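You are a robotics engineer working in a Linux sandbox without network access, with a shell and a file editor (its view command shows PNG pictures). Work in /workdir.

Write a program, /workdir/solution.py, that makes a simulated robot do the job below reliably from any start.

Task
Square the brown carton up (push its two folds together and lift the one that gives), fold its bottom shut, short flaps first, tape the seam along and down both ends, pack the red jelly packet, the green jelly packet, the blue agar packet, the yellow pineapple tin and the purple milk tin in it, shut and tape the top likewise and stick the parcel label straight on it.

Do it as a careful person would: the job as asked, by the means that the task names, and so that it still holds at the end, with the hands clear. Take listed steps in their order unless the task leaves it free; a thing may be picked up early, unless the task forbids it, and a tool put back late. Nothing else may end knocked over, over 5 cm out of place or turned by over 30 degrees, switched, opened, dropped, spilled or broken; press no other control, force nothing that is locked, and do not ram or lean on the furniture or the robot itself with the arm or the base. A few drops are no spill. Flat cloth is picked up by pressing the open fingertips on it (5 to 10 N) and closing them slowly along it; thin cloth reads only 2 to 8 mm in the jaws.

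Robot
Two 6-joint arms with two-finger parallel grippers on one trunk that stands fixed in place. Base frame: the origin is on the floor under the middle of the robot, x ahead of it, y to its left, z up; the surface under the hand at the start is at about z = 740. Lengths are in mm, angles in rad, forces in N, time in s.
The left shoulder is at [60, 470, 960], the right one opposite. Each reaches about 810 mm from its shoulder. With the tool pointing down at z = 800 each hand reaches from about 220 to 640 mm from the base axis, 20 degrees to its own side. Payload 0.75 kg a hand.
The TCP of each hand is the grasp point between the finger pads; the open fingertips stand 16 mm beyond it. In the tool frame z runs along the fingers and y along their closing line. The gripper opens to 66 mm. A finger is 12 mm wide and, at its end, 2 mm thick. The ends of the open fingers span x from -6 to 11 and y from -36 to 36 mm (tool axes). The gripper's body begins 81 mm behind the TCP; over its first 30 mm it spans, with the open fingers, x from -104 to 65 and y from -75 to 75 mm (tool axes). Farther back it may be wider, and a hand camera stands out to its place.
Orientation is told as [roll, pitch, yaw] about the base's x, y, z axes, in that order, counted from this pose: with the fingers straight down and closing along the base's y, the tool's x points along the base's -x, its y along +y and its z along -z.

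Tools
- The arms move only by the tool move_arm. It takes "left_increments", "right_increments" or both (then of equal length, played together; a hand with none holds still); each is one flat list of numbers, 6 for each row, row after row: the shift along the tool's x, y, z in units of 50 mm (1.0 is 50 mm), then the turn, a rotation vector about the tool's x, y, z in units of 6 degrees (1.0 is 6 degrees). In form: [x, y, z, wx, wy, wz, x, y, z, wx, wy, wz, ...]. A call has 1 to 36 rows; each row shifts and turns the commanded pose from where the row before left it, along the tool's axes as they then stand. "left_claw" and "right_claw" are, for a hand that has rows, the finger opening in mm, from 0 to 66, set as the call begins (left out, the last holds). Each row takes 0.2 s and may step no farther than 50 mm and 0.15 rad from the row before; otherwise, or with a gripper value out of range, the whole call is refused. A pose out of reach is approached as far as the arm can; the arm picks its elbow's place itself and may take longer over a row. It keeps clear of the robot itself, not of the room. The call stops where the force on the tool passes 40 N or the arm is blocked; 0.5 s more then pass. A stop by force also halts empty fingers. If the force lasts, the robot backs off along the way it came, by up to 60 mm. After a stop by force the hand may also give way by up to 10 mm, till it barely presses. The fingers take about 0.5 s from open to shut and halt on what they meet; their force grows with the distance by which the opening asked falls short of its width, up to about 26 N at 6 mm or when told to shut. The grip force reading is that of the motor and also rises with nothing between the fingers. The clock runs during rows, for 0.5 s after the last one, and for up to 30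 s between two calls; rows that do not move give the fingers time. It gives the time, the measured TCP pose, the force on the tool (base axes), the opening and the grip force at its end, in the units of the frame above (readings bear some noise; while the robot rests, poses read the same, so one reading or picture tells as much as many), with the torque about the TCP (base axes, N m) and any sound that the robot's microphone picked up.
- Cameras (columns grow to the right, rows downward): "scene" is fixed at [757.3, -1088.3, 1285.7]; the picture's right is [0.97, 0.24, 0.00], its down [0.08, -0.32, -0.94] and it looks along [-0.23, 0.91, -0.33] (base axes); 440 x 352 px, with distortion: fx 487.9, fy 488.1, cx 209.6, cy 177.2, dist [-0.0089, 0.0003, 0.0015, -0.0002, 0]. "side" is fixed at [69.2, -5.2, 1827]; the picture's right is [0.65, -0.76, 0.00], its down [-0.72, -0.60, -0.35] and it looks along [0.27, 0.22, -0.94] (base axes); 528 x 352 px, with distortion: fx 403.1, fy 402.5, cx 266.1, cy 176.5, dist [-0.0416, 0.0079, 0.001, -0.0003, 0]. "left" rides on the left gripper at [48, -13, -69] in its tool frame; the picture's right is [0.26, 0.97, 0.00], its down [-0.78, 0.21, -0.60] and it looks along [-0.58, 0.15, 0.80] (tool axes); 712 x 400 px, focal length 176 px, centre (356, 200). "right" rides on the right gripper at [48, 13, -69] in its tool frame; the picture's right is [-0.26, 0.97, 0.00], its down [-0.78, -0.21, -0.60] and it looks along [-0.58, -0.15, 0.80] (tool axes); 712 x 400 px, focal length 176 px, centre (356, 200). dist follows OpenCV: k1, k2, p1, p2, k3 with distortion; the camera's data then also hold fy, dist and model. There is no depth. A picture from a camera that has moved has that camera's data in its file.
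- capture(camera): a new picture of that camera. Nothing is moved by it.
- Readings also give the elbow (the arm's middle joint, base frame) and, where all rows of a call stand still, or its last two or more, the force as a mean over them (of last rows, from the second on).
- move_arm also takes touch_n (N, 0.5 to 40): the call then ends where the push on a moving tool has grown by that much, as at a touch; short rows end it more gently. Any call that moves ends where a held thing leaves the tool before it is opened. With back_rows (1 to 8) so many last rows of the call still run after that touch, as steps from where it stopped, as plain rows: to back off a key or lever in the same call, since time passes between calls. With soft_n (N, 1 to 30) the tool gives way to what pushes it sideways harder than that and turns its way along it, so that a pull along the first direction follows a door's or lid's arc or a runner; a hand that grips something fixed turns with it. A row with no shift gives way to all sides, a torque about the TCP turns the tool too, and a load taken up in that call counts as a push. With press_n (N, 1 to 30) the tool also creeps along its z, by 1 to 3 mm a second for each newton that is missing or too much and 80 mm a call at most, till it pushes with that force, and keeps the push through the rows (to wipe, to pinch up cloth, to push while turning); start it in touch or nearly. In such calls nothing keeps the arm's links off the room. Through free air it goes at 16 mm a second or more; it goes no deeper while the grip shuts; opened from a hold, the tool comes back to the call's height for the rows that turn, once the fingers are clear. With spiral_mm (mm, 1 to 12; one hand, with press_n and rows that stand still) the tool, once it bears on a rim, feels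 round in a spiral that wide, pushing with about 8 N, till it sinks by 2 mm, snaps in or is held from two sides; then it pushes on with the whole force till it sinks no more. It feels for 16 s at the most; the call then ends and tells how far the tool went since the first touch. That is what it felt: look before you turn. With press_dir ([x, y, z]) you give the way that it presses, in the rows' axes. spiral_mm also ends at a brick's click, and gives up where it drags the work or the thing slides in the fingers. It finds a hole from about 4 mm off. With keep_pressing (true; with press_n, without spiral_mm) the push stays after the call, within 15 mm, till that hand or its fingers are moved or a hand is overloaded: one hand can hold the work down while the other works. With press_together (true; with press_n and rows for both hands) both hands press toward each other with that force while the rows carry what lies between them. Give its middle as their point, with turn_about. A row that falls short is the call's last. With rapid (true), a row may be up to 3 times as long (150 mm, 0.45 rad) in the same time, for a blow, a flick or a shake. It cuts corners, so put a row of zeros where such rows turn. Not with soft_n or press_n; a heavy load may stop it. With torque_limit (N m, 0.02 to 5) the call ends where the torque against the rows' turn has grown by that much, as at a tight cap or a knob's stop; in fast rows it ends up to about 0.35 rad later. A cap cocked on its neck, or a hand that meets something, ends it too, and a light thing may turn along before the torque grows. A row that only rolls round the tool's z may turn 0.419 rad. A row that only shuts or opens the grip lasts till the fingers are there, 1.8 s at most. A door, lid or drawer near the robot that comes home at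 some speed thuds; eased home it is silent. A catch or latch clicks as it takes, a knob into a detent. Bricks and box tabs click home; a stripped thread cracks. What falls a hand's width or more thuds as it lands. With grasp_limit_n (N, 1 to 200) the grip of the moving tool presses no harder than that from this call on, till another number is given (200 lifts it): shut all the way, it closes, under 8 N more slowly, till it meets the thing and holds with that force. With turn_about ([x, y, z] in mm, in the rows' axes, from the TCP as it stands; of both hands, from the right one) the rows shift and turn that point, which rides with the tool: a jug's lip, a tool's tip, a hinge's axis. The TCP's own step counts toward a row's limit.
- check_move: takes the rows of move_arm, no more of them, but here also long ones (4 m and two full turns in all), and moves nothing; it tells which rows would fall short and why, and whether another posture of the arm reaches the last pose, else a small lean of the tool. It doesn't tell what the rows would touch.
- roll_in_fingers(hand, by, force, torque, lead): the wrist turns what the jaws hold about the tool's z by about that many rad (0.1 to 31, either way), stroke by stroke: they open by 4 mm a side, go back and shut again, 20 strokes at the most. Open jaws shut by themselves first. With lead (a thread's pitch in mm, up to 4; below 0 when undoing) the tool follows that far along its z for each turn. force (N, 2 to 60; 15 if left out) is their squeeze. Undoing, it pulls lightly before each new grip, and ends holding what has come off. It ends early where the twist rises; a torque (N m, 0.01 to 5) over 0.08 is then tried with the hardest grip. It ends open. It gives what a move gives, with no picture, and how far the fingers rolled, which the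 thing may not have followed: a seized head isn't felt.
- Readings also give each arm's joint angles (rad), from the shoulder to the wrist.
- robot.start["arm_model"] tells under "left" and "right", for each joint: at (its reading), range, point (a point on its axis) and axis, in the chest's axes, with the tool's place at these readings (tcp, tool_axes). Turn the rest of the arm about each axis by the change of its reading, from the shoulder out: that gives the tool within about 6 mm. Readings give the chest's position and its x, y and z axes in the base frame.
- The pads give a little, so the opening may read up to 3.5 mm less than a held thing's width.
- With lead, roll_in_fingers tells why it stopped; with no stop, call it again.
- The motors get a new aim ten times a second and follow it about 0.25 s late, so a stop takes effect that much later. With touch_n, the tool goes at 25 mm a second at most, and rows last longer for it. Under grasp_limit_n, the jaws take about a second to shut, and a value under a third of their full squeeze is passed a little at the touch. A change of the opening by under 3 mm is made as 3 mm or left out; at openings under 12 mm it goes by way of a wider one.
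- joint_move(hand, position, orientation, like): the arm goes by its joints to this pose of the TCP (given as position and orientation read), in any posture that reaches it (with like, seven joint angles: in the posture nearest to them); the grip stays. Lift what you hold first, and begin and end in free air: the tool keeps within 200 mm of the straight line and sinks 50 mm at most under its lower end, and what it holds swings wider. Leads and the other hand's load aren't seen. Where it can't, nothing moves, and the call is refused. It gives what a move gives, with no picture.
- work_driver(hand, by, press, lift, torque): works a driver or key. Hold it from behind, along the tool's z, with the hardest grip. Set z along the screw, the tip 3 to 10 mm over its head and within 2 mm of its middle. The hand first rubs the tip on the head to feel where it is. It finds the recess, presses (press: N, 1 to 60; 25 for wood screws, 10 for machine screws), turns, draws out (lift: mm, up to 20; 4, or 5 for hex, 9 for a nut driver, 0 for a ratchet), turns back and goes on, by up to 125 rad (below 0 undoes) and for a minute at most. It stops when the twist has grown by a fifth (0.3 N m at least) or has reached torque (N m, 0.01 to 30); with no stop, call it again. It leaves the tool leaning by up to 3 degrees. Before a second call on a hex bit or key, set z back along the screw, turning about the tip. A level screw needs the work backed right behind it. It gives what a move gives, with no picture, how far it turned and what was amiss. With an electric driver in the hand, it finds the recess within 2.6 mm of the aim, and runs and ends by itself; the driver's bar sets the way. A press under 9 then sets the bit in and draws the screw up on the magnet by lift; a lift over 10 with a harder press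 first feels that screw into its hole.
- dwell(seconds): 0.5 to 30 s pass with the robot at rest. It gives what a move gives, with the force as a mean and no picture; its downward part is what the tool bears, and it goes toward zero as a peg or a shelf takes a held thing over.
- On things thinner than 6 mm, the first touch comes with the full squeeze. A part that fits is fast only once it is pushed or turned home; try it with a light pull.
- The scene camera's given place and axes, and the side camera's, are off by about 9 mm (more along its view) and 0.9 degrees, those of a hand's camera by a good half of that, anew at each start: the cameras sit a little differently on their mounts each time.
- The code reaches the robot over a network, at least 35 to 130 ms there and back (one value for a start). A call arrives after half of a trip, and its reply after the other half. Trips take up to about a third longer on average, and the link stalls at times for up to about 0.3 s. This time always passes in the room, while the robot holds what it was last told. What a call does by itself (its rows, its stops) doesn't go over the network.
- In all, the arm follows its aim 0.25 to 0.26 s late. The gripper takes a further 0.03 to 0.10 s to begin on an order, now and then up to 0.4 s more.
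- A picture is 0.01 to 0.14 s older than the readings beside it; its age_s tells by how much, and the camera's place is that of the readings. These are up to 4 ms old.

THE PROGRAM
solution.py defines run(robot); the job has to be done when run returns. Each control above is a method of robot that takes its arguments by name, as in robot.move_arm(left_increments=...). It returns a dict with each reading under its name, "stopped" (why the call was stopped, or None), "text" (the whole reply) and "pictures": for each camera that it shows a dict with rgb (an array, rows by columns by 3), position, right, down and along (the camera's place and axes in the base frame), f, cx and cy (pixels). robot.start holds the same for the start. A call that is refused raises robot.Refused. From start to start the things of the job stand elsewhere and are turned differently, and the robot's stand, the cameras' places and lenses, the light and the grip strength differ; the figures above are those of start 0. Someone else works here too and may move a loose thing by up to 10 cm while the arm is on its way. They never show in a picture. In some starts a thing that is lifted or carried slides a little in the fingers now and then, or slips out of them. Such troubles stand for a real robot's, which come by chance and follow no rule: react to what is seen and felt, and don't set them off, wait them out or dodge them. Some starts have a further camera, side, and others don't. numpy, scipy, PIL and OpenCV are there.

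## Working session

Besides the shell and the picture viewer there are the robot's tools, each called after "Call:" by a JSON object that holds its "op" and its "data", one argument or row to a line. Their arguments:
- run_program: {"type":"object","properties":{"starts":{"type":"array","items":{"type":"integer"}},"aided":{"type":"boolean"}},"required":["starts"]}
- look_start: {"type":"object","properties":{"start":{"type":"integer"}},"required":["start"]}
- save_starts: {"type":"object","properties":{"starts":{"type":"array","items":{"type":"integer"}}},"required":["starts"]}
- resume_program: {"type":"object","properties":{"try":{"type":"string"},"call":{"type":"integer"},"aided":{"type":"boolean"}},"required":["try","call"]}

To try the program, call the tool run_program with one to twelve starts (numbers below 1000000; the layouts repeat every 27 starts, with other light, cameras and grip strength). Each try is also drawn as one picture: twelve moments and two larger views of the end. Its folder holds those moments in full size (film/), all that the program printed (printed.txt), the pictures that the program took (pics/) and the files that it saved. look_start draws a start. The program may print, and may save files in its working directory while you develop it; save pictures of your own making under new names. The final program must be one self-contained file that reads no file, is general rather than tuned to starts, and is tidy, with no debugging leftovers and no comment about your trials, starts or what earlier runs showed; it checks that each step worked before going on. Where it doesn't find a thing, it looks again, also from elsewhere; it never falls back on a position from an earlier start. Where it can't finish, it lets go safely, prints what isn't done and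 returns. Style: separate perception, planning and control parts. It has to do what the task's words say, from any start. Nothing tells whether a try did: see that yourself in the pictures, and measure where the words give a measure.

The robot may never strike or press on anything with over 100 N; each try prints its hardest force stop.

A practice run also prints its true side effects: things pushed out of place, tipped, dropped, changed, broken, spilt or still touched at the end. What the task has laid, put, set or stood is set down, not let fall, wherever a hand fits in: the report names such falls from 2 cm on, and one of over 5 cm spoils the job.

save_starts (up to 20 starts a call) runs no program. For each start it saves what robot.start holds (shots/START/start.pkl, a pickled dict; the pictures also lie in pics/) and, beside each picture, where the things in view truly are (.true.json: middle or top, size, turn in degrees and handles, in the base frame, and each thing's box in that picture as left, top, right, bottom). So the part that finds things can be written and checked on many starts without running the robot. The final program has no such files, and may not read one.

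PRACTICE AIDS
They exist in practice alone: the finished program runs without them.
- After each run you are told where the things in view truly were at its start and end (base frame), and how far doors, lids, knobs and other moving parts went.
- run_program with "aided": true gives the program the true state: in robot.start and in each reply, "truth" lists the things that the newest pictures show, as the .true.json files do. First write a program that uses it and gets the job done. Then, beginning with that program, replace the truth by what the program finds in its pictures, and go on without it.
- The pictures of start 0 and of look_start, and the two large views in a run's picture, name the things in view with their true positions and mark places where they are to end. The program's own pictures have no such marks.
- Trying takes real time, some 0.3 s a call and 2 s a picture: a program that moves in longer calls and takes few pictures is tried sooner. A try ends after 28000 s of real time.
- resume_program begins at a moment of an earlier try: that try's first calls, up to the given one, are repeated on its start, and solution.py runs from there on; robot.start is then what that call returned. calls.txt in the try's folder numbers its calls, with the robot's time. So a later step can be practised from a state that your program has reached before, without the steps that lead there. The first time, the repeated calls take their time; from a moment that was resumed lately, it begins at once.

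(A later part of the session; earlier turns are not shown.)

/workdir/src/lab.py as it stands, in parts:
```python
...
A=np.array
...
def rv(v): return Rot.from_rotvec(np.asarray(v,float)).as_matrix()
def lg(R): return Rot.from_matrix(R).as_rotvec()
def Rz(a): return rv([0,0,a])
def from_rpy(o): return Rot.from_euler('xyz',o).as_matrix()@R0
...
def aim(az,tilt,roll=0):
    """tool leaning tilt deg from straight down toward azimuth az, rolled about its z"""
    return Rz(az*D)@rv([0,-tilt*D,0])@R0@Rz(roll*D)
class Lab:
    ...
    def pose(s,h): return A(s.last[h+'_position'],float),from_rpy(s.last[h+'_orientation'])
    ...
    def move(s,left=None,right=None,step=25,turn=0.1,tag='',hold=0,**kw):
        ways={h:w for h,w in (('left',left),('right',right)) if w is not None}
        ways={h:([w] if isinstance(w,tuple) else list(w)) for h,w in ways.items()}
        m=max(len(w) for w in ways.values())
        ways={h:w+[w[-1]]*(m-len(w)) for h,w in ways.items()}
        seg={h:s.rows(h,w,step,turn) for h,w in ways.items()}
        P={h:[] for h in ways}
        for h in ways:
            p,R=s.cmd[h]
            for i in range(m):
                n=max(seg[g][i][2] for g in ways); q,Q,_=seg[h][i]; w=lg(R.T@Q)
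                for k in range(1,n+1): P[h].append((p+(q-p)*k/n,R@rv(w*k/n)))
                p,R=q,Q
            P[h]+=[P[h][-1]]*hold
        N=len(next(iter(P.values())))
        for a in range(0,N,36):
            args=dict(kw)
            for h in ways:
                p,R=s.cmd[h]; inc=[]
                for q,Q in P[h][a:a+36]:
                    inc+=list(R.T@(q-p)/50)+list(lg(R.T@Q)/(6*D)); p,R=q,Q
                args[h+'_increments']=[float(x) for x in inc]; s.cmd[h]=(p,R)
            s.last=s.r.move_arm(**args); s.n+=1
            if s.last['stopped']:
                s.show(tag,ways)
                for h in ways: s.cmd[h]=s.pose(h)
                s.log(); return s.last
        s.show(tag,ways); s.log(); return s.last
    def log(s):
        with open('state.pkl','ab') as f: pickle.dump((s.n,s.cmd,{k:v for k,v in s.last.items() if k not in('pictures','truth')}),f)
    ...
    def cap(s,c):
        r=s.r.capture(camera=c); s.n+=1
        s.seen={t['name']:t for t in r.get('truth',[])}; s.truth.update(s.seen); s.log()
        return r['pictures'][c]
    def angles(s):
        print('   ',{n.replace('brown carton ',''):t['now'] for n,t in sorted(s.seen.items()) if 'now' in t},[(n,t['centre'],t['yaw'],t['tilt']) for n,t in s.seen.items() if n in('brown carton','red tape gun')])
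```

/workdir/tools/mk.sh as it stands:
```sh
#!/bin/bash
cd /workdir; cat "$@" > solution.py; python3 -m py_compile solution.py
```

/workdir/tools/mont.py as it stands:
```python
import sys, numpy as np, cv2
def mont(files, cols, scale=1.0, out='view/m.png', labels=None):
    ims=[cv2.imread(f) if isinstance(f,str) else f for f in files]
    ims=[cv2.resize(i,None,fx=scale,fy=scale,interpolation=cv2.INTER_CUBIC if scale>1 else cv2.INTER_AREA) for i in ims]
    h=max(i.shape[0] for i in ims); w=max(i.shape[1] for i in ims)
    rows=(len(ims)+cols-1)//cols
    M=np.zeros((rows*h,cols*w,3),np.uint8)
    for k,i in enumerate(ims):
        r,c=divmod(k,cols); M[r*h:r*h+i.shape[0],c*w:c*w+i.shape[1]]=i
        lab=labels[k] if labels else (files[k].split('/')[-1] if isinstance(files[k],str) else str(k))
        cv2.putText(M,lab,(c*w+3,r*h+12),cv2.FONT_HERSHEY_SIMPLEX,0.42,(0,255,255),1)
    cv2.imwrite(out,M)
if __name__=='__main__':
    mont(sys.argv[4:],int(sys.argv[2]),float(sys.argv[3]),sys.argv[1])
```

```bash
cd /workdir; head -28 runs/004_start0/printed.txt | cut -c1-190; ls runs/004_start0 runs/004_start0/pics | grep -v json
```

```text
/workdir/runs/004_start0 True
#1 jm t=1.9 r p=[ 418.3 -200.3  935.7] e=[ -1.7  -0.3 -14.3] er=[-1.3  1.8  0. ] F=[9.3 6.6 1.4] g=66.0/0.2 q=[0.65, 0.38, 1.46, 0.0, 1.34, 0.64]  
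#2 zero t=2.7 r p=[ 418.2 -200.4  935.6] e=[ -1.8  -0.4 -14.4] er=[-1.3  1.8  0. ] F=[ 8.9  7.2 -0.5] g=66.0/0.0 q=[0.65, 0.38, 1.46, 0.0, 1.34, 0.64]  
#3 zero t=3.5 r p=[ 418.1 -200.5  935.6] e=[ -1.9  -0.5 -14.4] er=[-1.3  1.8  0. ] F=[ 8.3  7.2 -0.6] g=66.0/0.0 q=[0.65, 0.38, 1.46, 0.0, 1.34, 0.64]  
#4 zero t=4.2 r p=[ 418.1 -200.5  935.7] e=[ -1.9  -0.5 -14.3] er=[-1.3  1.8  0. ] F=[ 8.5  6.  -0.3] g=66.0/0.0 q=[0.65, 0.38, 1.46, 0.0, 1.34, 0.64]  
#5 [0, 0, 5] t=5.0 r p=[ 417.2 -201.4  937.6] e=[ -2.8  -1.4 -17.4] er=[-1.4  1.9  0. ] F=[ 4.2  2.5 -3.7] g=66.0/0.1 q=[0.64, 0.38, 1.46, 0.0, 1.34, 0.64]  
#6 [0, 0, 5] t=5.8 r p=[ 416.7 -201.9  941.9] e=[ -3.3  -1.9 -18.1] er=[-1.5  2.1  0. ] F=[ 0.3  0.1 -3.9] g=66.0/0.1 q=[0.64, 0.37, 1.45, 0.0, 1.36, 0.64]  
#7 [0, 0, 5] t=6.7 r p=[ 416.6 -201.8  947.3] e=[ -3.4  -1.8 -17.7] er=[-1.5  2.   0. ] F=[ 2.3  2.3 -4.5] g=66.0/0.2 q=[0.64, 0.37, 1.44, 0.0, 1.37, 0.64]  
#8 [0, 0, 5] t=7.4 r p=[ 417.1 -201.5  951.6] e=[ -2.9  -1.5 -18.4] er=[-1.4  1.9  0. ] F=[ 0.9  1.6 -5.4] g=66.0/0.1 q=[0.64, 0.36, 1.44, 0.0, 1.38, 0.64]  
#9 [0, 0, -5] t=8.2 r p=[ 418.2 -200.4  951.5] e=[ -1.8  -0.4 -13.5] er=[-1.1  1.5  0. ] F=[8.5 7.4 0.6] g=66.0/0.0 q=[0.64, 0.36, 1.43, 0.0, 1.38, 0.64]  
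#10 [0, 0, -5] t=9.0 r p=[ 418.8 -200.4  948.8] e=[ -1.2  -0.4 -11.2] er=[-0.9  1.3  0. ] F=[5.9 3.7 1.7] g=66.0/0.1 q=[0.64, 0.36, 1.44, 0.0, 1.36, 0.64]  
#11 [0, 0, -5] t=9.8 r p=[ 418.8 -200.1  946.2] e=[-1.2 -0.1 -8.8] er=[-0.8  1.   0. ] F=[4.8 4.1 1.6] g=66.0/0.0 q=[0.64, 0.36, 1.45, 0.0, 1.35, 0.64]  
#12 [0, 0, -5] t=10.5 r p=[ 419.1 -199.8  944. ] e=[-0.9  0.2 -6. ] er=[-0.6  0.8  0. ] F=[3.3 2.7 1.7] g=66.0/0.0 q=[0.64, 0.36, 1.46, 0.0, 1.34, 0.64]  
#13 [5, 0, 0] t=11.3 r p=[ 421.2 -201.5  943.1] e=[-3.8 -1.5 -6.9] er=[-0.6  0.9  0. ] F=[-7.2 -4.3 -0.7] g=66.0/0.0 q=[0.64, 0.37, 1.46, 0.0, 1.34, 0.64]  
#14 [5, 0, 0] t=12.1 r p=[ 425.8 -200.6  943.4] e=[-4.2 -0.6 -6.6] er=[-0.5  0.7  0. ] F=[-8.4 -6.2 -1.3] g=66.0/0.0 q=[0.64, 0.38, 1.44, 0.0, 1.34, 0.63]  
#15 [-5, 0, 0] t=12.8 r p=[ 424.  -201.8  940.6] e=[-1.  -1.8 -9.4] er=[-0.8  1.1  0. ] F=[5.3 4.2 1.3] g=66.0/0.1 q=[0.64, 0.38, 1.45, 0.0, 1.34, 0.63]  
#16 [-5, 0, 0] t=13.6 r p=[ 419.2 -201.7  936.1] e=[ -0.8  -1.7 -13.9] er=[-1.2  1.6  0. ] F=[ 9.1  6.4 -0.3] g=66.0/0.1 q=[0.64, 0.38, 1.46, 0.0, 1.33, 0.64]  
#17 [0, 5, 0] t=14.4 r p=[ 416.9 -198.6  936.1] e=[ -3.1  -3.6 -13.9] er=[-1.2  1.6  0. ] F=[-0.6  0.8 -2.4] g=66.0/0.1 q=[0.65, 0.38, 1.46, 0.0, 1.33, 0.65]  
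#18 [0, 5, 0] t=15.1 r p=[ 418.  -193.2  941.2] e=[-2.  -3.2 -8.8] er=[-0.7  0.9  0. ] F=[-5.7 -4.4 -2.7] g=66.0/0.1 q=[0.66, 0.38, 1.44, 0.0, 1.34, 0.66]  
#19 [0, -5, 0] t=15.9 r p=[ 418.9 -194.1  941.7] e=[-1.1  0.9 -8.3] er=[-0.7  0.9  0. ] F=[4.3 4.1 1.3] g=66.0/0.1 q=[0.66, 0.38, 1.44, 0.0, 1.34, 0.65]  
#20 [0, -5, 0] t=16.7 r p=[ 418.8 -200.3  937. ] e=[ -1.2  -0.3 -13. ] er=[-1.1  1.5 -0.1] F=[7.6 7.4 0.3] g=66.0/0.1 q=[0.64, 0.38, 1.46, 0.0, 1.33, 0.65]  
#21  t=18.6 r p=[ 517.3 -297.6  895.8] e=[-2.7  2.4 -4.2] er=[-0.3  0.8 -0.2] F=[2.5 1.  2.9] g=66.0/0.1 q=[0.42, 0.36, 1.68, -0.19, 0.81, 0.53]  
#22  t=21.3 r p=[ 554.3 -231.1  821.3] e=[-5.7 -1.1 -8.7] er=[-0.8  1.2 -0.1] F=[-9.5 -2.7  0.5] g=66.0/0.0 q=[0.38, 0.68, 1.39, 0.28, 0.84, -0.84]  
#24  t=23.6 r p=[ 605.4 -180.1  829.7] e=[-14.6 -15.1   4.7] er=[ 3.  -4.2 11.8] F=[-18.3  -9.1   4.4] g=66.0/0.0 q=[0.48, 1.19, 0.34, 0.02, 1.53, 0.1]  
#26  t=24.4 r p=[ 604.  -180.9  823.6] e=[-36.  -45.9  -1.4] er=[  6.9 -18.   11.4] F=[0.7 0.7 3. ] g=66.0/0.0 q=[0.48, 1.2, 0.34, 0.02, 1.53, 0.1]  
#28  t=27.7 r p=[ 592.2 -187.3  825.2] e=[-47.8 -52.3 -24.8] er=[  6.1 -15.9  11.3] F=[12.7  6.5 -3.6] g=66.0/0.0 q=[0.49, 0.83, 1.08, -0.01, 0.93, 1.34]  
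#29  t=29.1 r p=[ 571.4 -184.5  798.8] e=[-38.6 -54.5 -26.2] er=[  5.9 -16.3  11.4] F=[11.6  6.4 -2. ] g=66.0/0.1 q=[0.52, 0.81, 1.23, -0.03, 0.8, 1.73]  
#31  t=33.0 r p=[ 425.5 -256.   870.3] e=[-54.5 -91.  -69.7] er=[  6.2 -16.9  11.1] F=[ 6.9  4.7 -3.2] g=66.0/0.0 q=[0.54, 0.22, 2.0, -0.05, 0.62, 0.21]  
runs/004_start0:
calls.txt
film
film.png
pics
printed.txt
solution.py
state.pkl

runs/004_start0/pics:
000_left.png
000_right.png
000_scene.png
000_side.png
026_right.png
029_right.png
031_right.png
035_right.png
037_right.png
040_right.png
043_right.png
049_left.png
051_left.png
053_left.png
055_left.png
059_left.png
061_left.png
```

```bash
cd /workdir; cat > tools/v.py <<'EOF'
import sys,cv2,glob,os; sys.path.insert(0,'/workdir/tools')
from mont import mont
# usage: v.py run cols scale [pic numbers...]
run=sorted(glob.glob(f'/workdir/runs/{int(sys.argv[1]):03d}_*'))[0]
fs=sorted(glob.glob(run+'/pics/*.png'))
sel=sys.argv[4:]
if sel and sel[0] in('left','right','scene','side'): fs=[f for f in fs if any(s in f for s in sel)]
elif sel and ':' in sel[0]: a,b=sel[0].split(':'); fs=fs[int(a or 0):int(b) if b else None]
elif sel: fs=[f for s in sel for f in fs if os.path.basename(f).startswith(f'{int(s):03d}_')]
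else: fs=[f for f in fs if not os.path.basename(f).startswith('000')]
def L(f):
    i=cv2.imread(f)
    return cv2.rotate(i,cv2.ROTATE_180) if f.endswith(('left.png','right.png')) else i
mont([L(f) for f in fs],int(sys.argv[2]),float(sys.argv[3]),'/workdir/view/a.png',[os.path.basename(f) for f in fs])
print([os.path.basename(f) for f in fs])
EOF
python3 tools/v.py 4 2 1.25 26 29 31 35 49 51 59 61
```

```text
['026_right.png', '029_right.png', '031_right.png', '035_right.png', '049_left.png', '051_left.png', '059_left.png', '061_left.png']
```

View /workdir/view/a.png

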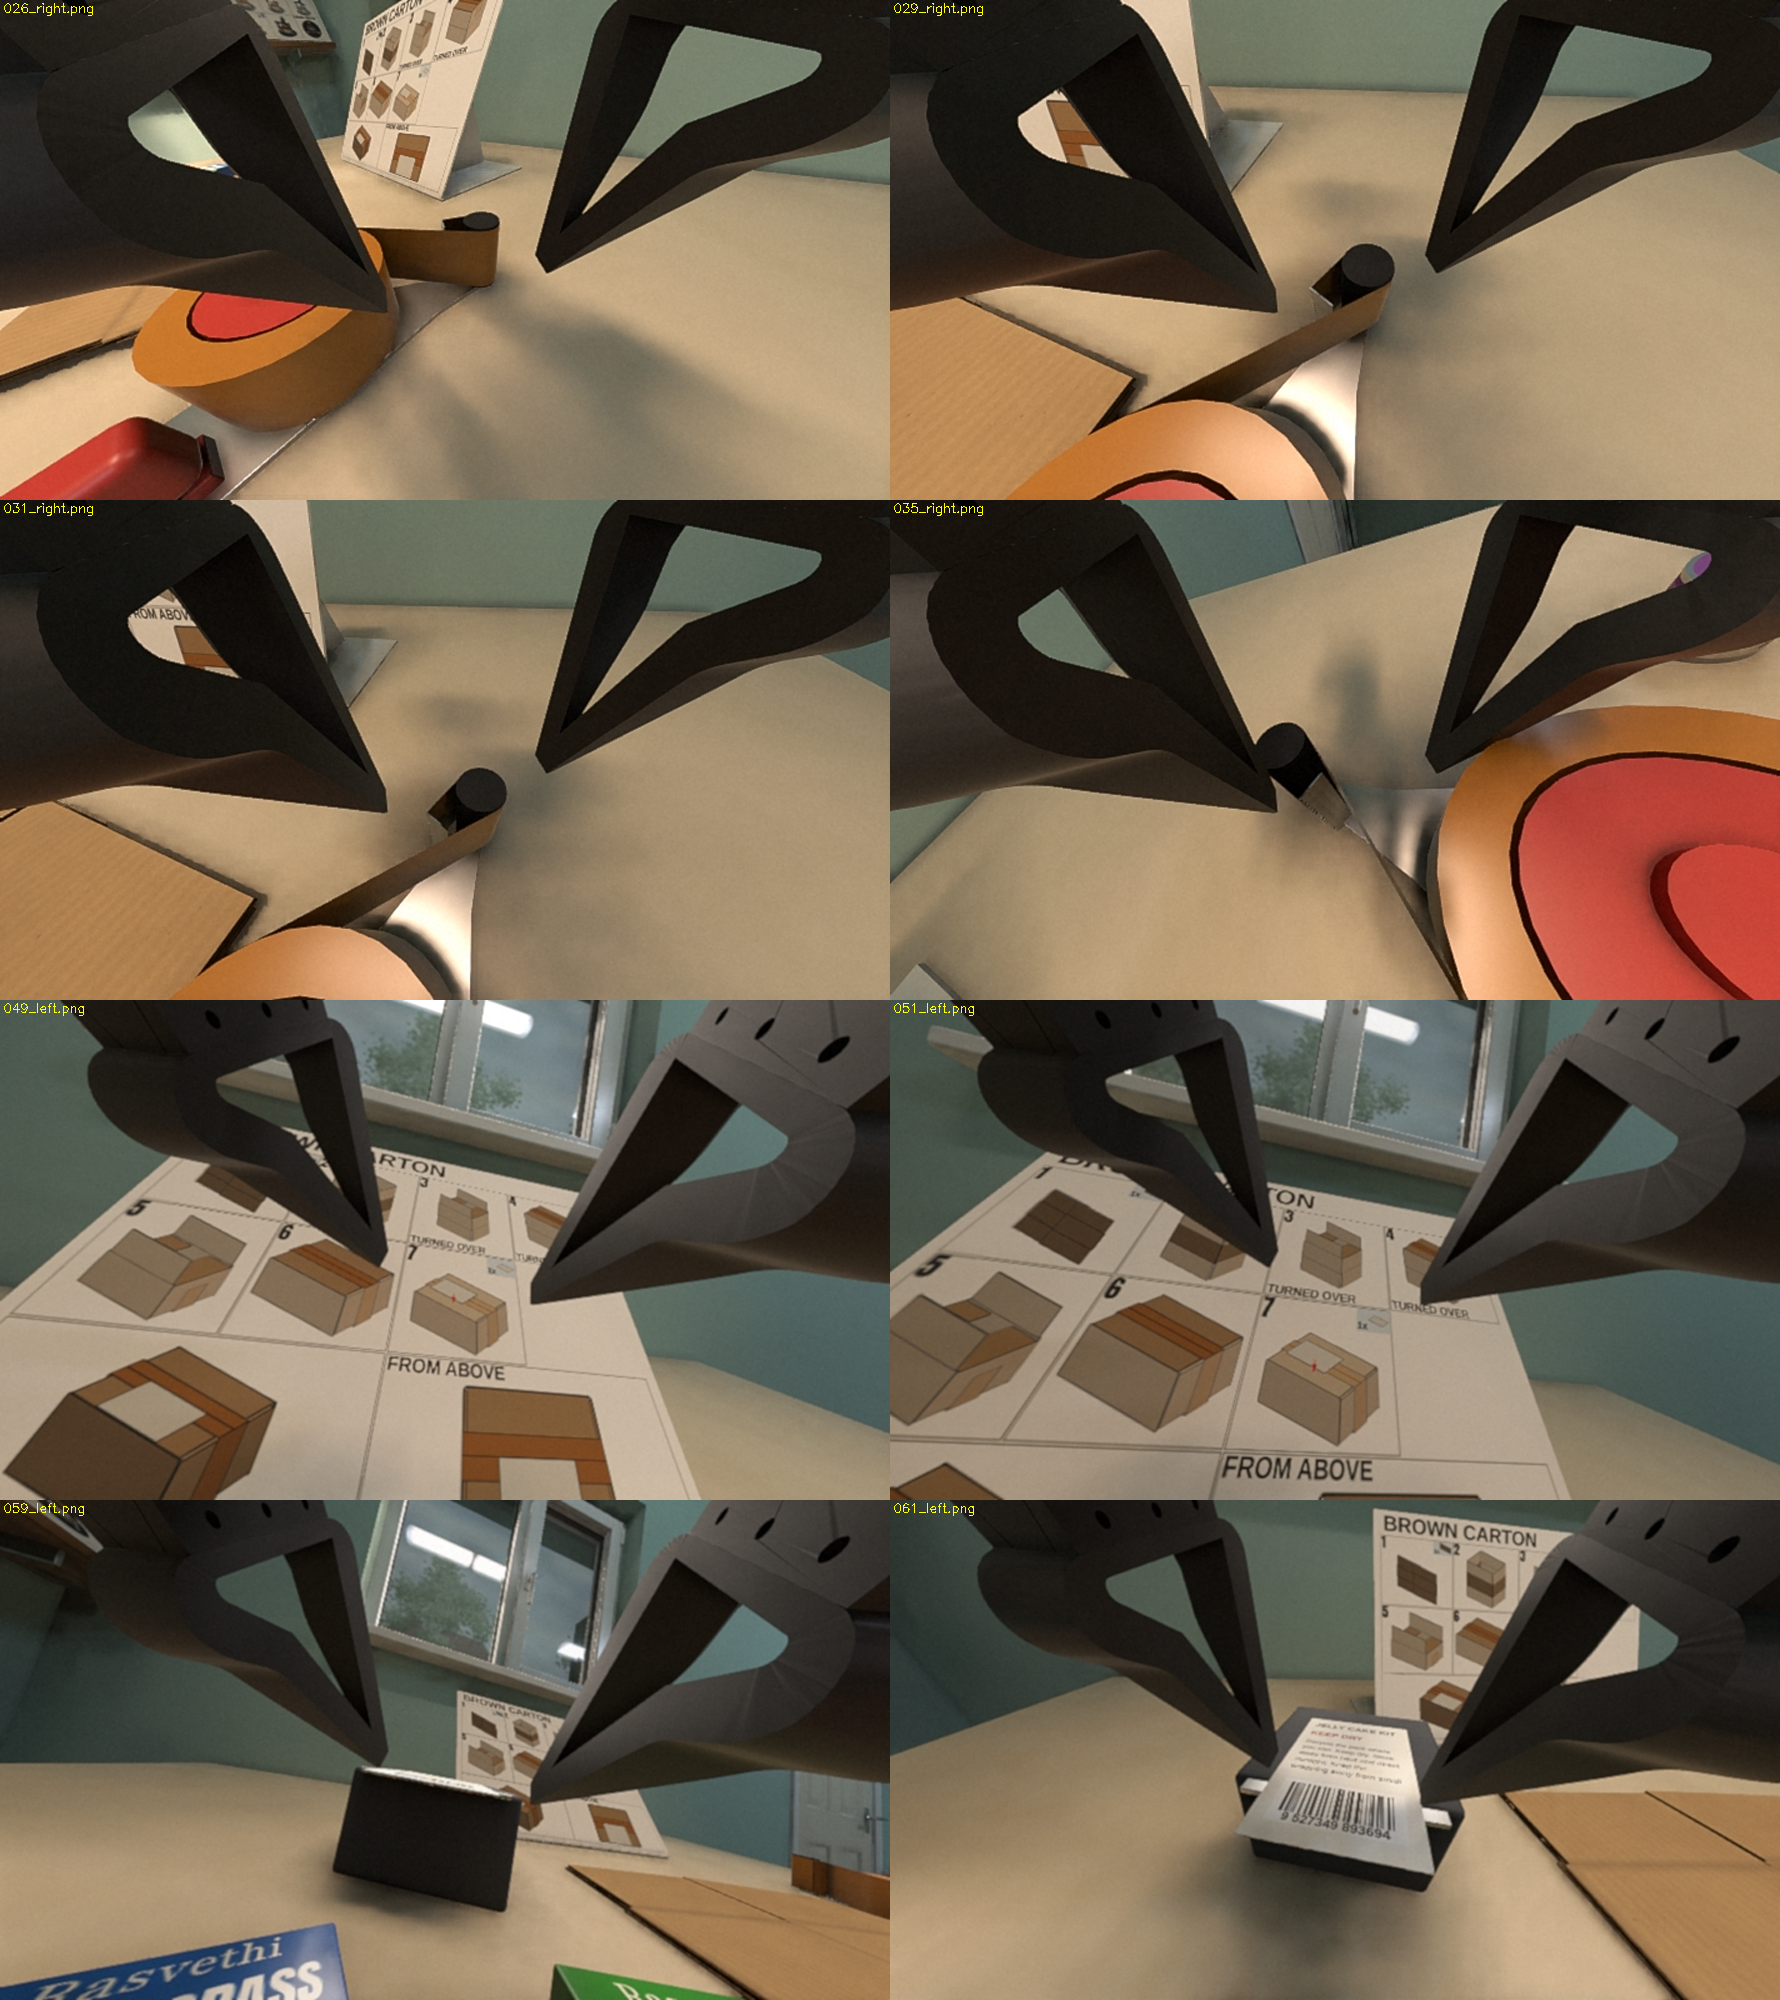

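```bash
cd /workdir; cat > src/kin.py <<'EOF'
SH={'left':A([60.,470,960]),'right':A([60.,-470,960])}
LO=A([-3.054,-1.815,0.035,-3.054,-1.832,-3.054]); HI=A([3.054,1.2217,3.106,3.054,2.199,3.054])
RC=A([[0,0,1.],[0,1,0],[-1,0,0]])
def Ry(a): return rv([0,a,0])
def Rx(a): return rv([a,0,0])
def canon(h,q7):
    q=np.delete(A(q7,float),2)
    return q*(A([-1,1,1,-1,1,-1]) if h=='left' else 1)
def uncanon(h,q): return np.insert(A(q)*(A([-1,1,1,-1,1,-1]) if h=='left' else 1),2,0.)
def fk(h,q):
    a,s,e,r,p,w=q
    B=Rz(a); el=SH[h]+B@A([305.9*np.sin(s+.196),0,305.9*np.cos(s+.196)])
    F=B@Ry(s+e-np.pi/2); wr=el+300*F[:,0]
    R=F@Rx(r)@Ry(p)@Rx(w)@RC
    return wr+199.8*R[:,2],R,el,wr
def ik(h,p,R,flip=False):
    d=A(p,float)-199.8*R[:,2]-SH[h]; a=np.arctan2(d[1],d[0]); rr=np.hypot(d[0],d[1]); L=np.linalg.norm(d)
    c=(L*L-305.9**2-300**2)/(2*305.9*300)
    if abs(c)>1: return None
    b=np.arccos(c); s=np.arctan2(rr,d[2])-np.arctan2(300*np.sin(b),305.9+300*np.cos(b))-.196; e=b+.196
    M=(Rz(a)@Ry(s+e-np.pi/2)).T@R@RC.T
    pit=np.arccos(np.clip(M[0,0],-1,1))*(-1 if flip else 1); sg=np.sign(pit) or 1
    r=np.arctan2(sg*M[1,0],-sg*M[2,0]); w=np.arctan2(sg*M[0,1],sg*M[0,2])
    return A([a,s,e,r,pit,w])
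def margin(q): return -1 if q is None else float(min((q-LO).min(),(HI-q).min()))
EOF
cat > /tmp/t.py <<'EOF'
exec(open('/workdir/src/lab.py').read()); exec(open('/workdir/src/kin.py').read())
f=open('/workdir/runs/004_start0/state.pkl','rb'); E=[]
while True:
    try: n,c,r=pickle.load(f)
    except EOFError: break
    for h in SH:
        q=canon(h,r[h+'_joint angles']); p,R,el,wr=fk(h,q)
        P=A(r[h+'_position']); Q=from_rpy(r[h+'_orientation'])
        qi=ik(h,P,Q,q[4]<0)
        E.append([np.linalg.norm(p-P),np.linalg.norm(lg(R.T@Q))/D,np.abs(qi-q).max()])
    if n in(24,26): print(r['text'].split('\n')[-6:], r['stopped'], [k for k in r if 'short' in k or 'reach' in k])
print(np.round(np.max(E,0),3).tolist())
EOF
python3 /tmp/t.py
python3 - <<'EOF'
import json,glob
T={}
for f in glob.glob('/workdir/shots/7/pics/*.true.json'):
    for t in json.load(open(f))['things']: T[t['name']]=t
for n,t in T.items():
    if 'carton' in n: print(n,{k:v for k,v in t.items() if k in('centre','pivot','axis','handles','now')})
EOF
```

```text
['right_joint angles: [0.482, 1.192, 0.0, 0.335, 0.023, 1.529, 0.101]', 'right_elbow: [327.0, -331.0, 1016.2]', 'right hand out of reach, approached as far as the arm can: row 8 (row 8: joint 2 at its end (1 is at the shoulder); short by 4.0 mm and 0.035 rad)', "right joints allow a turn about the tool's z of: [2.793, -3.142]", 'chest position: [-0.1, 0.0, 960.0]', 'chest axes: [[1.0, 0.0, 0.0], [0.0, 1.0, 0.0], [0.0, 0.0, 1.0]]'] None ['right hand out of reach, approached as far as the arm can']
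['right_joint angles: [0.482, 1.201, 0.0, 0.34, 0.021, 1.527, 0.101]', 'right_elbow: [327.0, -331.0, 1013.0]', 'right hand out of reach, approached as far as the arm can: row 1 (row 1: joint 2 at its end (1 is at the shoulder); short by 12.0 mm and 0.087 rad)', "right joints allow a turn about the tool's z of: [2.793, -3.142]", 'chest position: [-0.1, 0.0, 960.0]', 'chest axes: [[1.0, 0.0, 0.0], [0.0, 1.0, 0.0], [0.0, 0.0, 1.0]]'] None ['right hand out of reach, approached as far as the arm can']
[1.215, 0.256, 0.008]
brown carton {'centre': [440.0, -13.0, 742.0]}
brown carton inside {}
brown carton back bottom flap {'centre': [341.0, -153.0, 751.0], 'handles': [[308.0, -184.0, 751.0]], 'axis': [-0.11, -0.99, 0.0], 'pivot': [379.0, -157.0, 751.0], 'now': 0.0}
brown carton front bottom flap {'centre': [357.0, -4.0, 742.0], 'handles': [[331.0, 33.0, 742.0]], 'axis': [0.11, 0.99, 0.0], 'pivot': [395.0, -8.0, 742.0], 'now': 0.0}
brown carton left bottom flap {'centre': [364.0, 26.0, 748.0], 'handles': [[332.0, 5.0, 749.0]], 'axis': [-0.11, -0.99, 0.03], 'pivot': [402.0, 22.0, 748.0], 'now': 0.0}
brown carton back wall {'centre': [425.0, -162.0, 751.0], 'axis': [-0.99, 0.11, 0.0], 'pivot': [413.0, -266.0, 749.0], 'now': 178.0}
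brown carton right bottom flap {'centre': [342.0, -183.0, 744.0], 'handles': [[315.0, -156.0, 744.0]], 'axis': [0.11, 0.99, -0.03], 'pivot': [380.0, -187.0, 744.0], 'now': -0.0}
brown carton left wall {'centre': [444.0, 17.0, 748.0], 'axis': [-0.99, 0.11, 0.0], 'pivot': [436.0, -57.0, 749.0], 'now': 2.0}
brown carton right wall {'centre': [421.0, -192.0, 744.0], 'axis': [-0.99, 0.11, 0.0], 'pivot': [429.0, -117.0, 743.0], 'now': 2.0}
brown carton back top flap {'centre': [508.0, -171.0, 751.0], 'handles': [[538.0, -174.0, 751.0]], 'axis': [0.11, 0.99, 0.0], 'pivot': [470.0, -167.0, 751.0], 'now': 0.0}
```

```bash
cd /workdir; python3 - <<'EOF'
s=open('src/lab.py').read()
s=s.replace("""        N=len(next(iter(P.values())))
""","""        N=len(next(iter(P.values())))
        for h in ways:
            mg=[max(margin(ik(h,*x)),margin(ik(h,*x,True))) for x in P[h]]
            if min(mg)<0: print('  !! unreachable',h,tag,int(np.argmin(mg)),'of',N,P[h][int(np.argmin(mg))][0])
""")
s=s.replace("""            if s.last['stopped']:
""","""            short=[k for k in s.last if 'out of reach' in k]
            if short:
                print('  !!',[l for l in s.last['text'].split('\\n') if 'out of reach' in l])
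                for k in short: s.cmd[k.split()[0]]=s.pose(k.split()[0])
            if s.last['stopped']:
""")
s+='''
    def settle(s,h,p,R,n=2,**kw):
        for i in range(n):
            m,M=s.pose(h); c,C=s.cmd[h]
            if np.linalg.norm(m-p)<1.5: break
            s.move(**{h:(c+(p-m),rv(lg(R@M.T))@C)},tag='settle',**kw)
    def look(s,*cs):
        seen={}
        for c in cs: s.cap(c); seen.update(s.seen)
        s.seen=seen; s.angles()
def resume(robot,run,n):
    f=open([p for p in __import__('glob').glob(f'/workdir/runs/{run:03d}_*')][0]+'/state.pkl','rb'); cmd=None
    while True:
        try: k,c,r=pickle.load(f)
        except EOFError: break
        if k<=n: cmd=c
    L=Lab(robot,cmd); L.n=n; L.log(); return L
'''
open('src/lab.py','w').write(s)
EOF
cat > exp/e2.py <<'EOF'
def run(robot):
    L=Lab(robot)
    yaw=-96.; O=A([440,-13,740.]); U=A([np.cos(yaw*D),np.sin(yaw*D),0]); W=A([0,0,1.]); V=np.cross(W,U)
    P=lambda u,v,w: O+u*U+v*V+w*W
    RL=aim(yaw,15); RR=aim(yaw+180,10)
    L.move(left=(P(-130,0,120),RL),right=(P(272,0,120),RR),left_claw=56,right_claw=56)
    L.move(left=(P(-125,0,30),RL),right=(P(272,0,30),RR))
    L.look('scene','left','right')
    L.move(left=(P(-125,0,5),RL),touch_n=4,tag='touchL')
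    L.move(right=(P(272,0,5),RR),touch_n=4,tag='touchR')
    zl=L.pose('left')[0][2]-740; zr=L.pose('right')[0][2]-740
    L.move(left=(P(-114,0,zl+2),RL),right=(P(260,0,zr+2),RR),step=5)
    L.look('scene','left','right')
    for th in (10,20,35,50):
        t=th*D; c=150*np.cos(t); s=150*np.sin(t)
        L.move(left=(P(-114,0,zl+2),aim(yaw,15+max(0,th-20))),right=(P(105+c+3,0,zr+s),aim(yaw+180,10+th*.5)),step=6,tag=f'th{th}')
        L.look('scene','side')
    for th in (70,90,105):
        t=th*D; c=145*np.cos(t); s=145*np.sin(t)
        L.move(left=(P(-118,0,zl),aim(yaw,50)),right=(P(105+c+12,0,s+10),aim(yaw+180,45)),step=8,tag=f'th{th}')
        L.look('scene','side')
    L.move(right=(P(180,0,160),aim(yaw+180,45)),step=5)
    L.look('scene','side')
    L.r.dwell(seconds=5); L.n+=1
    L.look('scene','side')
EOF
tools/mk.sh src/lab.py src/kin.py exp/e2.py
```

```text
(no output)
```

Call:
{"op": "run_program", "data": {
  "starts": [7],
  "aided": true
}}

```text
start 7: the program ran to its end; ended at 36 s after 38 calls; force stops 0; side effects: none; picture: runs/005_start7/film.png
truly, at the start (base frame, mm): brown carton middle [440.0, -13.0, 742.0], turned -96.0 degrees; red jelly packet middle [299.0, 198.0, 755.0], turned -99.0 degrees; brown carton inside top [401.0, -9.0, 818.0], turned -96.0 degrees; green jelly packet middle [414.0, 221.0, 755.0], turned -92.0 degrees; blue agar packet middle [407.0, 323.0, 752.0], turned -88.0 degrees; yellow pineapple tin middle [320.0, 332.0, 758.0], turned -97.0 degrees; purple milk tin middle [369.0, -496.0, 757.0], turned -90.0 degrees; parcel label middle [583.0, 287.0, 815.0], turned -105.0 degrees; brown carton back bottom flap middle [341.0, -153.0, 751.0], turned to 0.0 degrees (shut 90.0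, open 0.0); brown carton front bottom flap middle [357.0, -4.0, 742.0], turned to 0.0 degrees (shut 90.0, open 0.0); brown carton left bottom flap middle [364.0, 26.0, 748.0], turned to 0.0 degrees (shut 90.0, open 0.0); brown carton back wall middle [425.0, -162.0, 751.0], turned to 178.0 degrees (shut 90.0, open 0.0); brown carton right bottom flap middle [342.0, -183.0, 744.0], turned to -0.0 degrees (shut 90.0, open 0.0); brown carton left wall middle [444.0, 17.0, 748.0], turned to 2.0 degrees (shut 90.0, open 0.0); brown carton right wall middle [421.0, -192.0, 744.0], turned to 2.0 degrees (shut 90.0, open 0.0); brown carton back top flap middle [508.0, -171.0, 751.0], turned to 0.0 degrees (shut 90.0, open 0.0)
truly, at the end (base frame, mm): brown carton middle [440.0, -14.0, 742.0], turned -96.0 degrees; red jelly packet middle [299.0, 198.0, 755.0], turned -99.0 degrees; brown carton inside top [401.0, -10.0, 818.0], turned -96.0 degrees; green jelly packet middle [414.0, 221.0, 755.0], turned -92.0 degrees; blue agar packet middle [407.0, 323.0, 752.0], turned -88.0 degrees; yellow pineapple tin middle [320.0, 332.0, 758.0], turned -97.0 degrees; purple milk tin middle [369.0, -496.0, 757.0], turned -90.0 degrees; parcel label middle [583.0, 287.0, 815.0], turned -105.0 degrees; brown carton left wall middle [443.0, 16.0, 748.0], turned to 2.0 degrees (shut 90.0, open 0.0); brown carton left top flap middle [523.0, 8.0, 748.0], turned to 0.0 degrees (shut 90.0, open 0.0); brown carton left bottom flap middle [364.0, 24.0, 748.0], turned to 0.0 degrees (shut 90.0, open 0.0); brown carton front top flap middle [523.0, -23.0, 742.0], turned to 0.0 degrees (shut 90.0, open 0.0); brown carton back wall middle [425.0, -163.0, 751.0], turned to 178.0 degrees (shut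 90.0, open 0.0); brown carton front bottom flap middle [357.0, -6.0, 742.0], turned to 0.0 degrees (shut 90.0, open 0.0); brown carton right wall middle [422.0, -194.0, 744.0], turned to 2.0 degrees (shut 90.0, open 0.0); brown carton back bottom flap middle [341.0, -155.0, 751.0], turned to 0.0 degrees (shut 90.0, open 0.0)
truly, parts that move: brown carton back bottom flap turns from 90 (shut) to 0 (open) degrees: 0 at the start, 0 to 0 on the way, 0 at the end; brown carton front bottom flap turns from 90 (shut) to 0 (open) degrees: 0 at the start, 0 to 0 on the way, 0 at the end; brown carton left bottom flap turns from 90 (shut) to 0 (open) degrees: 0 at the start, 0 to 0 on the way, 0 at the end; brown carton back wall turns from 90 (shut) to 0 (open) degrees: 178 at the start, 178 to 178 on the way, 178 at the end; brown carton right bottom flap turns from 90 (shut) to 0 (open) degrees: -0 at the start, -0 to -0 on the way, -0 at the end; brown carton left wall turns from 90 (shut) to 0 (open) degrees: 2 at the start, 2 to 2 on the way, 2 at the end; brown carton right wall turns from 90 (shut) to 0 (open) degrees: 2 at the start, 2 to 2 on the way, 2 at the end; brown carton back top flap turns from 90 (shut) to 0 (open) degrees: 0 at the start, 0 to 0 on the way, 0 at the end
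97, 0.81, 0.77, -1.64]  
    {'back wall': 178.0, 'front bottom flap': 0.0, 'front top flap': 0.0, 'left bottom flap': 0.0, 'left top flap': 0.0, 'left wall': 2.0, 'right bottom flap': -0.0, 'right wall': 2.0} [('brown carton', [440.0, -14.0, 742.0], -96.0, 0)]
#24 th70 t=20.3 l p=[455.  100.1 765.6] e=[ 2.7 -4.3  7.8] er=[-0.2 -1.2  0.1] F=[ 2.2 -1.   2.5] g=55.9/0.1 q=[0.49, 0.83, 1.58, 1.29, 0.82, -2.18]  
#24 th70 t=20.3 r p=[ 421.3 -181.3  890.9] e=[-1.3 -2.6  4.6] er=[-0.1 -0.3 -0.3] F=[-4.2 -2.8  1.6] g=55.9/0.1 q=[0.41, 0.31, 1.97, 1.1, 0.76, -1.86]  
    {'back bottom flap': 0.0, 'back wall': 178.0, 'front bottom flap': 0.0, 'front top flap': 0.0, 'left bottom flap': 0.0, 'left top flap': 0.0, 'left wall': 2.0, 'right wall': 2.0} [('brown carton', [440.0, -14.0, 742.0], -96.0, 0)]
#27 th90 t=22.5 l p=[453.9 101.2 763.8] e=[ 1.6 -3.2  6. ] er=[-0.2 -0.7  0. ] F=[-3.7  0.7  4.2] g=55.9/0.0 q=[0.49, 0.84, 1.58, 1.29, 0.83, -2.18]  
#27 th90 t=22.5 r p=[ 427.  -131.2  899.8] e=[-0.8 -1.8  4.8] er=[ 0.2 -0.5 -0.1] F=[-6.1 -3.6  0.5] g=55.9/0.0 q=[0.52, 0.36, 1.85, 1.06, 0.71, -1.72]  
    {'back bottom flap': 0.0, 'back wall': 178.0, 'front bottom flap': 0.0, 'front top flap': 0.0, 'left bottom flap': 0.0, 'left top flap': 0.0, 'left wall': 2.0, 'right wall': 2.0} [('brown carton', [440.0, -14.0, 742.0], -96.0, 0)]
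#30 th105 t=24.4 l p=[453.8 101.3 763.6] e=[ 1.5 -3.1  5.8] er=[-0.2 -0.6  0. ] F=[-3.4  1.7  3.4] g=55.9/0.0 q=[0.49, 0.84, 1.58, 1.29, 0.83, -2.18]  
#30 th105 t=24.4 r p=[430.5 -94.4 894.7] e=[-1.2 -2.4  4.6] er=[ 0.  -0.5  0. ] F=[-4.6 -3.9  1.1] g=55.9/0.0 q=[0.59, 0.43, 1.75, 1.04, 0.68, -1.64]  
    {'back bottom flap': 0.0, 'back wall': 178.0, 'front bottom flap': 0.0, 'front top flap': 0.0, 'left bottom flap': 0.0, 'left top flap': 0.0, 'left wall': 2.0, 'right wall': 2.0} [('brown carton', [440.0, -14.0, 742.0], -96.0, 0)]
#33  t=29.5 r p=[ 422.8 -191.2  897. ] e=[ 1.6  0.8 -3. ] er=[-0.2  0.  -0.2] F=[ 6.9  3.6 -4. ] g=55.9/0.1 q=[0.38, 0.29, 1.97, 1.08, 0.78, -1.85]  
    {'back bottom flap': 0.0, 'back wall': 178.0, 'front bottom flap': 0.0, 'front top flap': 0.0, 'left bottom flap': 0.0, 'left top flap': 0.0, 'left wall': 2.0, 'right wall': 2.0} [('brown carton', [440.0, -14.0, 742.0], -96.0, 0)]
    {'back bottom flap': 0.0, 'back wall': 178.0, 'front bottom flap': 0.0, 'front top flap': 0.0, 'left bottom flap': 0.0, 'left top flap': 0.0, 'left wall': 2.0, 'right wall': 2.0} [('brown carton', [440.0, -14.0, 742.0], -96.0, 0)]
```

```bash
cd /workdir; grep '^#' runs/005_start7/printed.txt | head -20| cut -c1-150,200-330; python3 tools/v.py 5 3 0.9 4:16
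```

```text
#1  t=4.0 l p=[451.  116.5 860.7] e=[-2.6  0.2  0.7] er=[ 0.3  0.2 -0.2] F=[-8.3  4.6  1.3] g=55.9/0.0 q=[0.65, 0.62, 1.35, 0.26, 1.06, -1.14]  
#1  t=4.0 r p=[ 412.3 -281.3  865.1] e=[0.7 2.2 5.1] er=[ 0.6 -0.3 -0.2] F=[0.7 0.1 3.1] g=55.9/0.1 q=[0.41, 0.26, 1.93, 0.21, 0.87, -1.18]  
#2  t=5.4 l p=[457.4 110.6 775.7] e=[ 4.3 -0.7  5.7] er=[-0.2 -0.1  0.1] F=[ 0.  -0.1  3. ] g=55.9/0.1 q=[0.65, 0.78, 1.36, 0.29, 0.88, -1.2]  
#2  t=5.4 r p=[ 413.1 -280.7  775.3] e=[1.5 2.8 5.3] er=[ 0.7 -0.4 -0.3] F=[ 1.2 -0.4  1.8] g=55.9/0.1 q=[0.41, 0.46, 1.98, 0.28, 0.62, -1.27]  
#6 touchL t=7.5 l p=[457.5 110.4 757.7] e=[ 4.4 -0.9 12.7] er=[-0.3 -0.2  0. ] F=[-3.4  1.9  1.4] g=55.9/0.0 q=[0.65, 0.82, 1.36, 0.3, 0.84, -1.21] st changed by as much as was asked; the commanded pose now lies on the row's line, as far along as the tool got 
#7 touchR t=8.7 r p=[ 411.1 -281.3  769.6] e=[-0.5  2.2 24.6] er=[ 0.5  0.2 -0.2] F=[-1.4 -0.4 -2.1] g=55.9/0.1 q=[0.41, 0.48, 1.98, 0.28, 0.61, -1.27 tool changed by as much as was asked; the commanded pose now lies on the row's line, as far along as the tool got 
#8  t=9.9 l p=[450.1 102.2 757.9] e=[-1.8  1.8 -1.9] er=[-0.2  0.  -0. ] F=[-5.2  4.1 -1.3] g=55.9/0.1 q=[0.67, 0.82, 1.36, 0.3, 0.84, -1.19]  
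#8  t=9.9 r p=[ 412.6 -272.8  772.7] e=[-0.2 -1.2  1.1] er=[ 0.3 -0.2 -0.3] F=[-3.  -1.3 -1.7] g=55.9/0.0 q=[0.44, 0.48, 1.96, 0.26, 0.62, -1.23]  
#12 th10 t=11.8 l p=[450.1 101.7 758.3] e=[-1.8  1.3 -1.5] er=[-0.2  0.  -0. ] F=[-5.3  3.7 -1.5] g=55.9/0.2 q=[0.68, 0.82, 1.36, 0.3, 0.84, -1.19]  
#12 th10 t=11.8 r p=[ 415.1 -266.4  793.8] e=[ 1.8  0.9 -1.8] er=[-0.1 -0.1 -0.1] F=[ 6.2  3.7 -4.6] g=55.9/0.0 q=[0.41, 0.43, 1.97, 0.38, 0.64, -1.35
#15 th20 t=13.7 l p=[450.4 101.5 758.7] e=[-1.5  1.1 -1.1] er=[-0.3 -0.1 -0.1] F=[-4.1  3.5  0. ] g=55.9/0.0 q=[0.68, 0.82, 1.36, 0.3, 0.84, -1.19]  
#15 th20 t=13.7 r p=[ 414.9 -259.6  818.8] e=[ 0.9  1.  -2.1] er=[-0.  -0.3  0. ] F=[ 5.5  3.2 -3.8] g=55.9/0.1 q=[0.39, 0.37, 1.99, 0.5, 0.67, -1.45]
#18 th35 t=15.9 l p=[451.9 100.3 757.9] e=[-0.  -0.1 -1.9] er=[ 0.1 -0.  -0.1] F=[ 6.2 -3.   0.6] g=55.5/0.0 q=[0.59, 0.8, 1.48, 0.71, 0.74, -1.59]  
#18 th35 t=15.9 r p=[ 415.1 -242.5  853.1] e=[-0.8  0.1 -2.5] er=[-0.3 -0.1 -0.1] F=[ 5.3  2.7 -4.2] g=55.9/0.0 q=[0.38, 0.3, 1.99, 0.65, 0.73, -1.56]
#21 th50 t=18.4 l p=[454.8  96.6 766.7] e=[ 2.9 -3.8  6.9] er=[-0.4 -1.  -0. ] F=[ 1.  -1.3  2.3] g=55.9/0.0 q=[0.52, 0.82, 1.55, 1.16, 0.78, -2.04]  
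#21 th50 t=18.4 r p=[ 417.6 -218.5  880.7] e=[-1.  -2.2 -3.8] er=[-0.5  0.3 -0.1] F=[ 4.1  1.6 -4.4] g=55.9/0.1 q=[0.38, 0.27, 1.97, 0.81, 0.77, -1.64
#24 th70 t=20.3 l p=[455.  100.1 765.6] e=[ 2.7 -4.3  7.8] er=[-0.2 -1.2  0.1] F=[ 2.2 -1.   2.5] g=55.9/0.1 q=[0.49, 0.83, 1.58, 1.29, 0.82, -2.18]  
#24 th70 t=20.3 r p=[ 421.3 -181.3  890.9] e=[-1.3 -2.6  4.6] er=[-0.1 -0.3 -0.3] F=[-4.2 -2.8  1.6] g=55.9/0.1 q=[0.41, 0.31, 1.97, 1.1, 0.76, -1.86]
#27 th90 t=22.5 l p=[453.9 101.2 763.8] e=[ 1.6 -3.2  6. ] er=[-0.2 -0.7  0. ] F=[-3.7  0.7  4.2] g=55.9/0.0 q=[0.49, 0.84, 1.58, 1.29, 0.83, -2.18]  
#27 th90 t=22.5 r p=[ 427.  -131.2  899.8] e=[-0.8 -1.8  4.8] er=[ 0.2 -0.5 -0.1] F=[-6.1 -3.6  0.5] g=55.9/0.0 q=[0.52, 0.36, 1.85, 1.06, 0.71, -1.72
['004_scene.png', '005_left.png', '006_right.png', '010_scene.png', '011_left.png', '012_right.png', '014_scene.png', '015_side.png', '017_scene.png', '018_side.png', '020_scene.png', '021_side.png']
```

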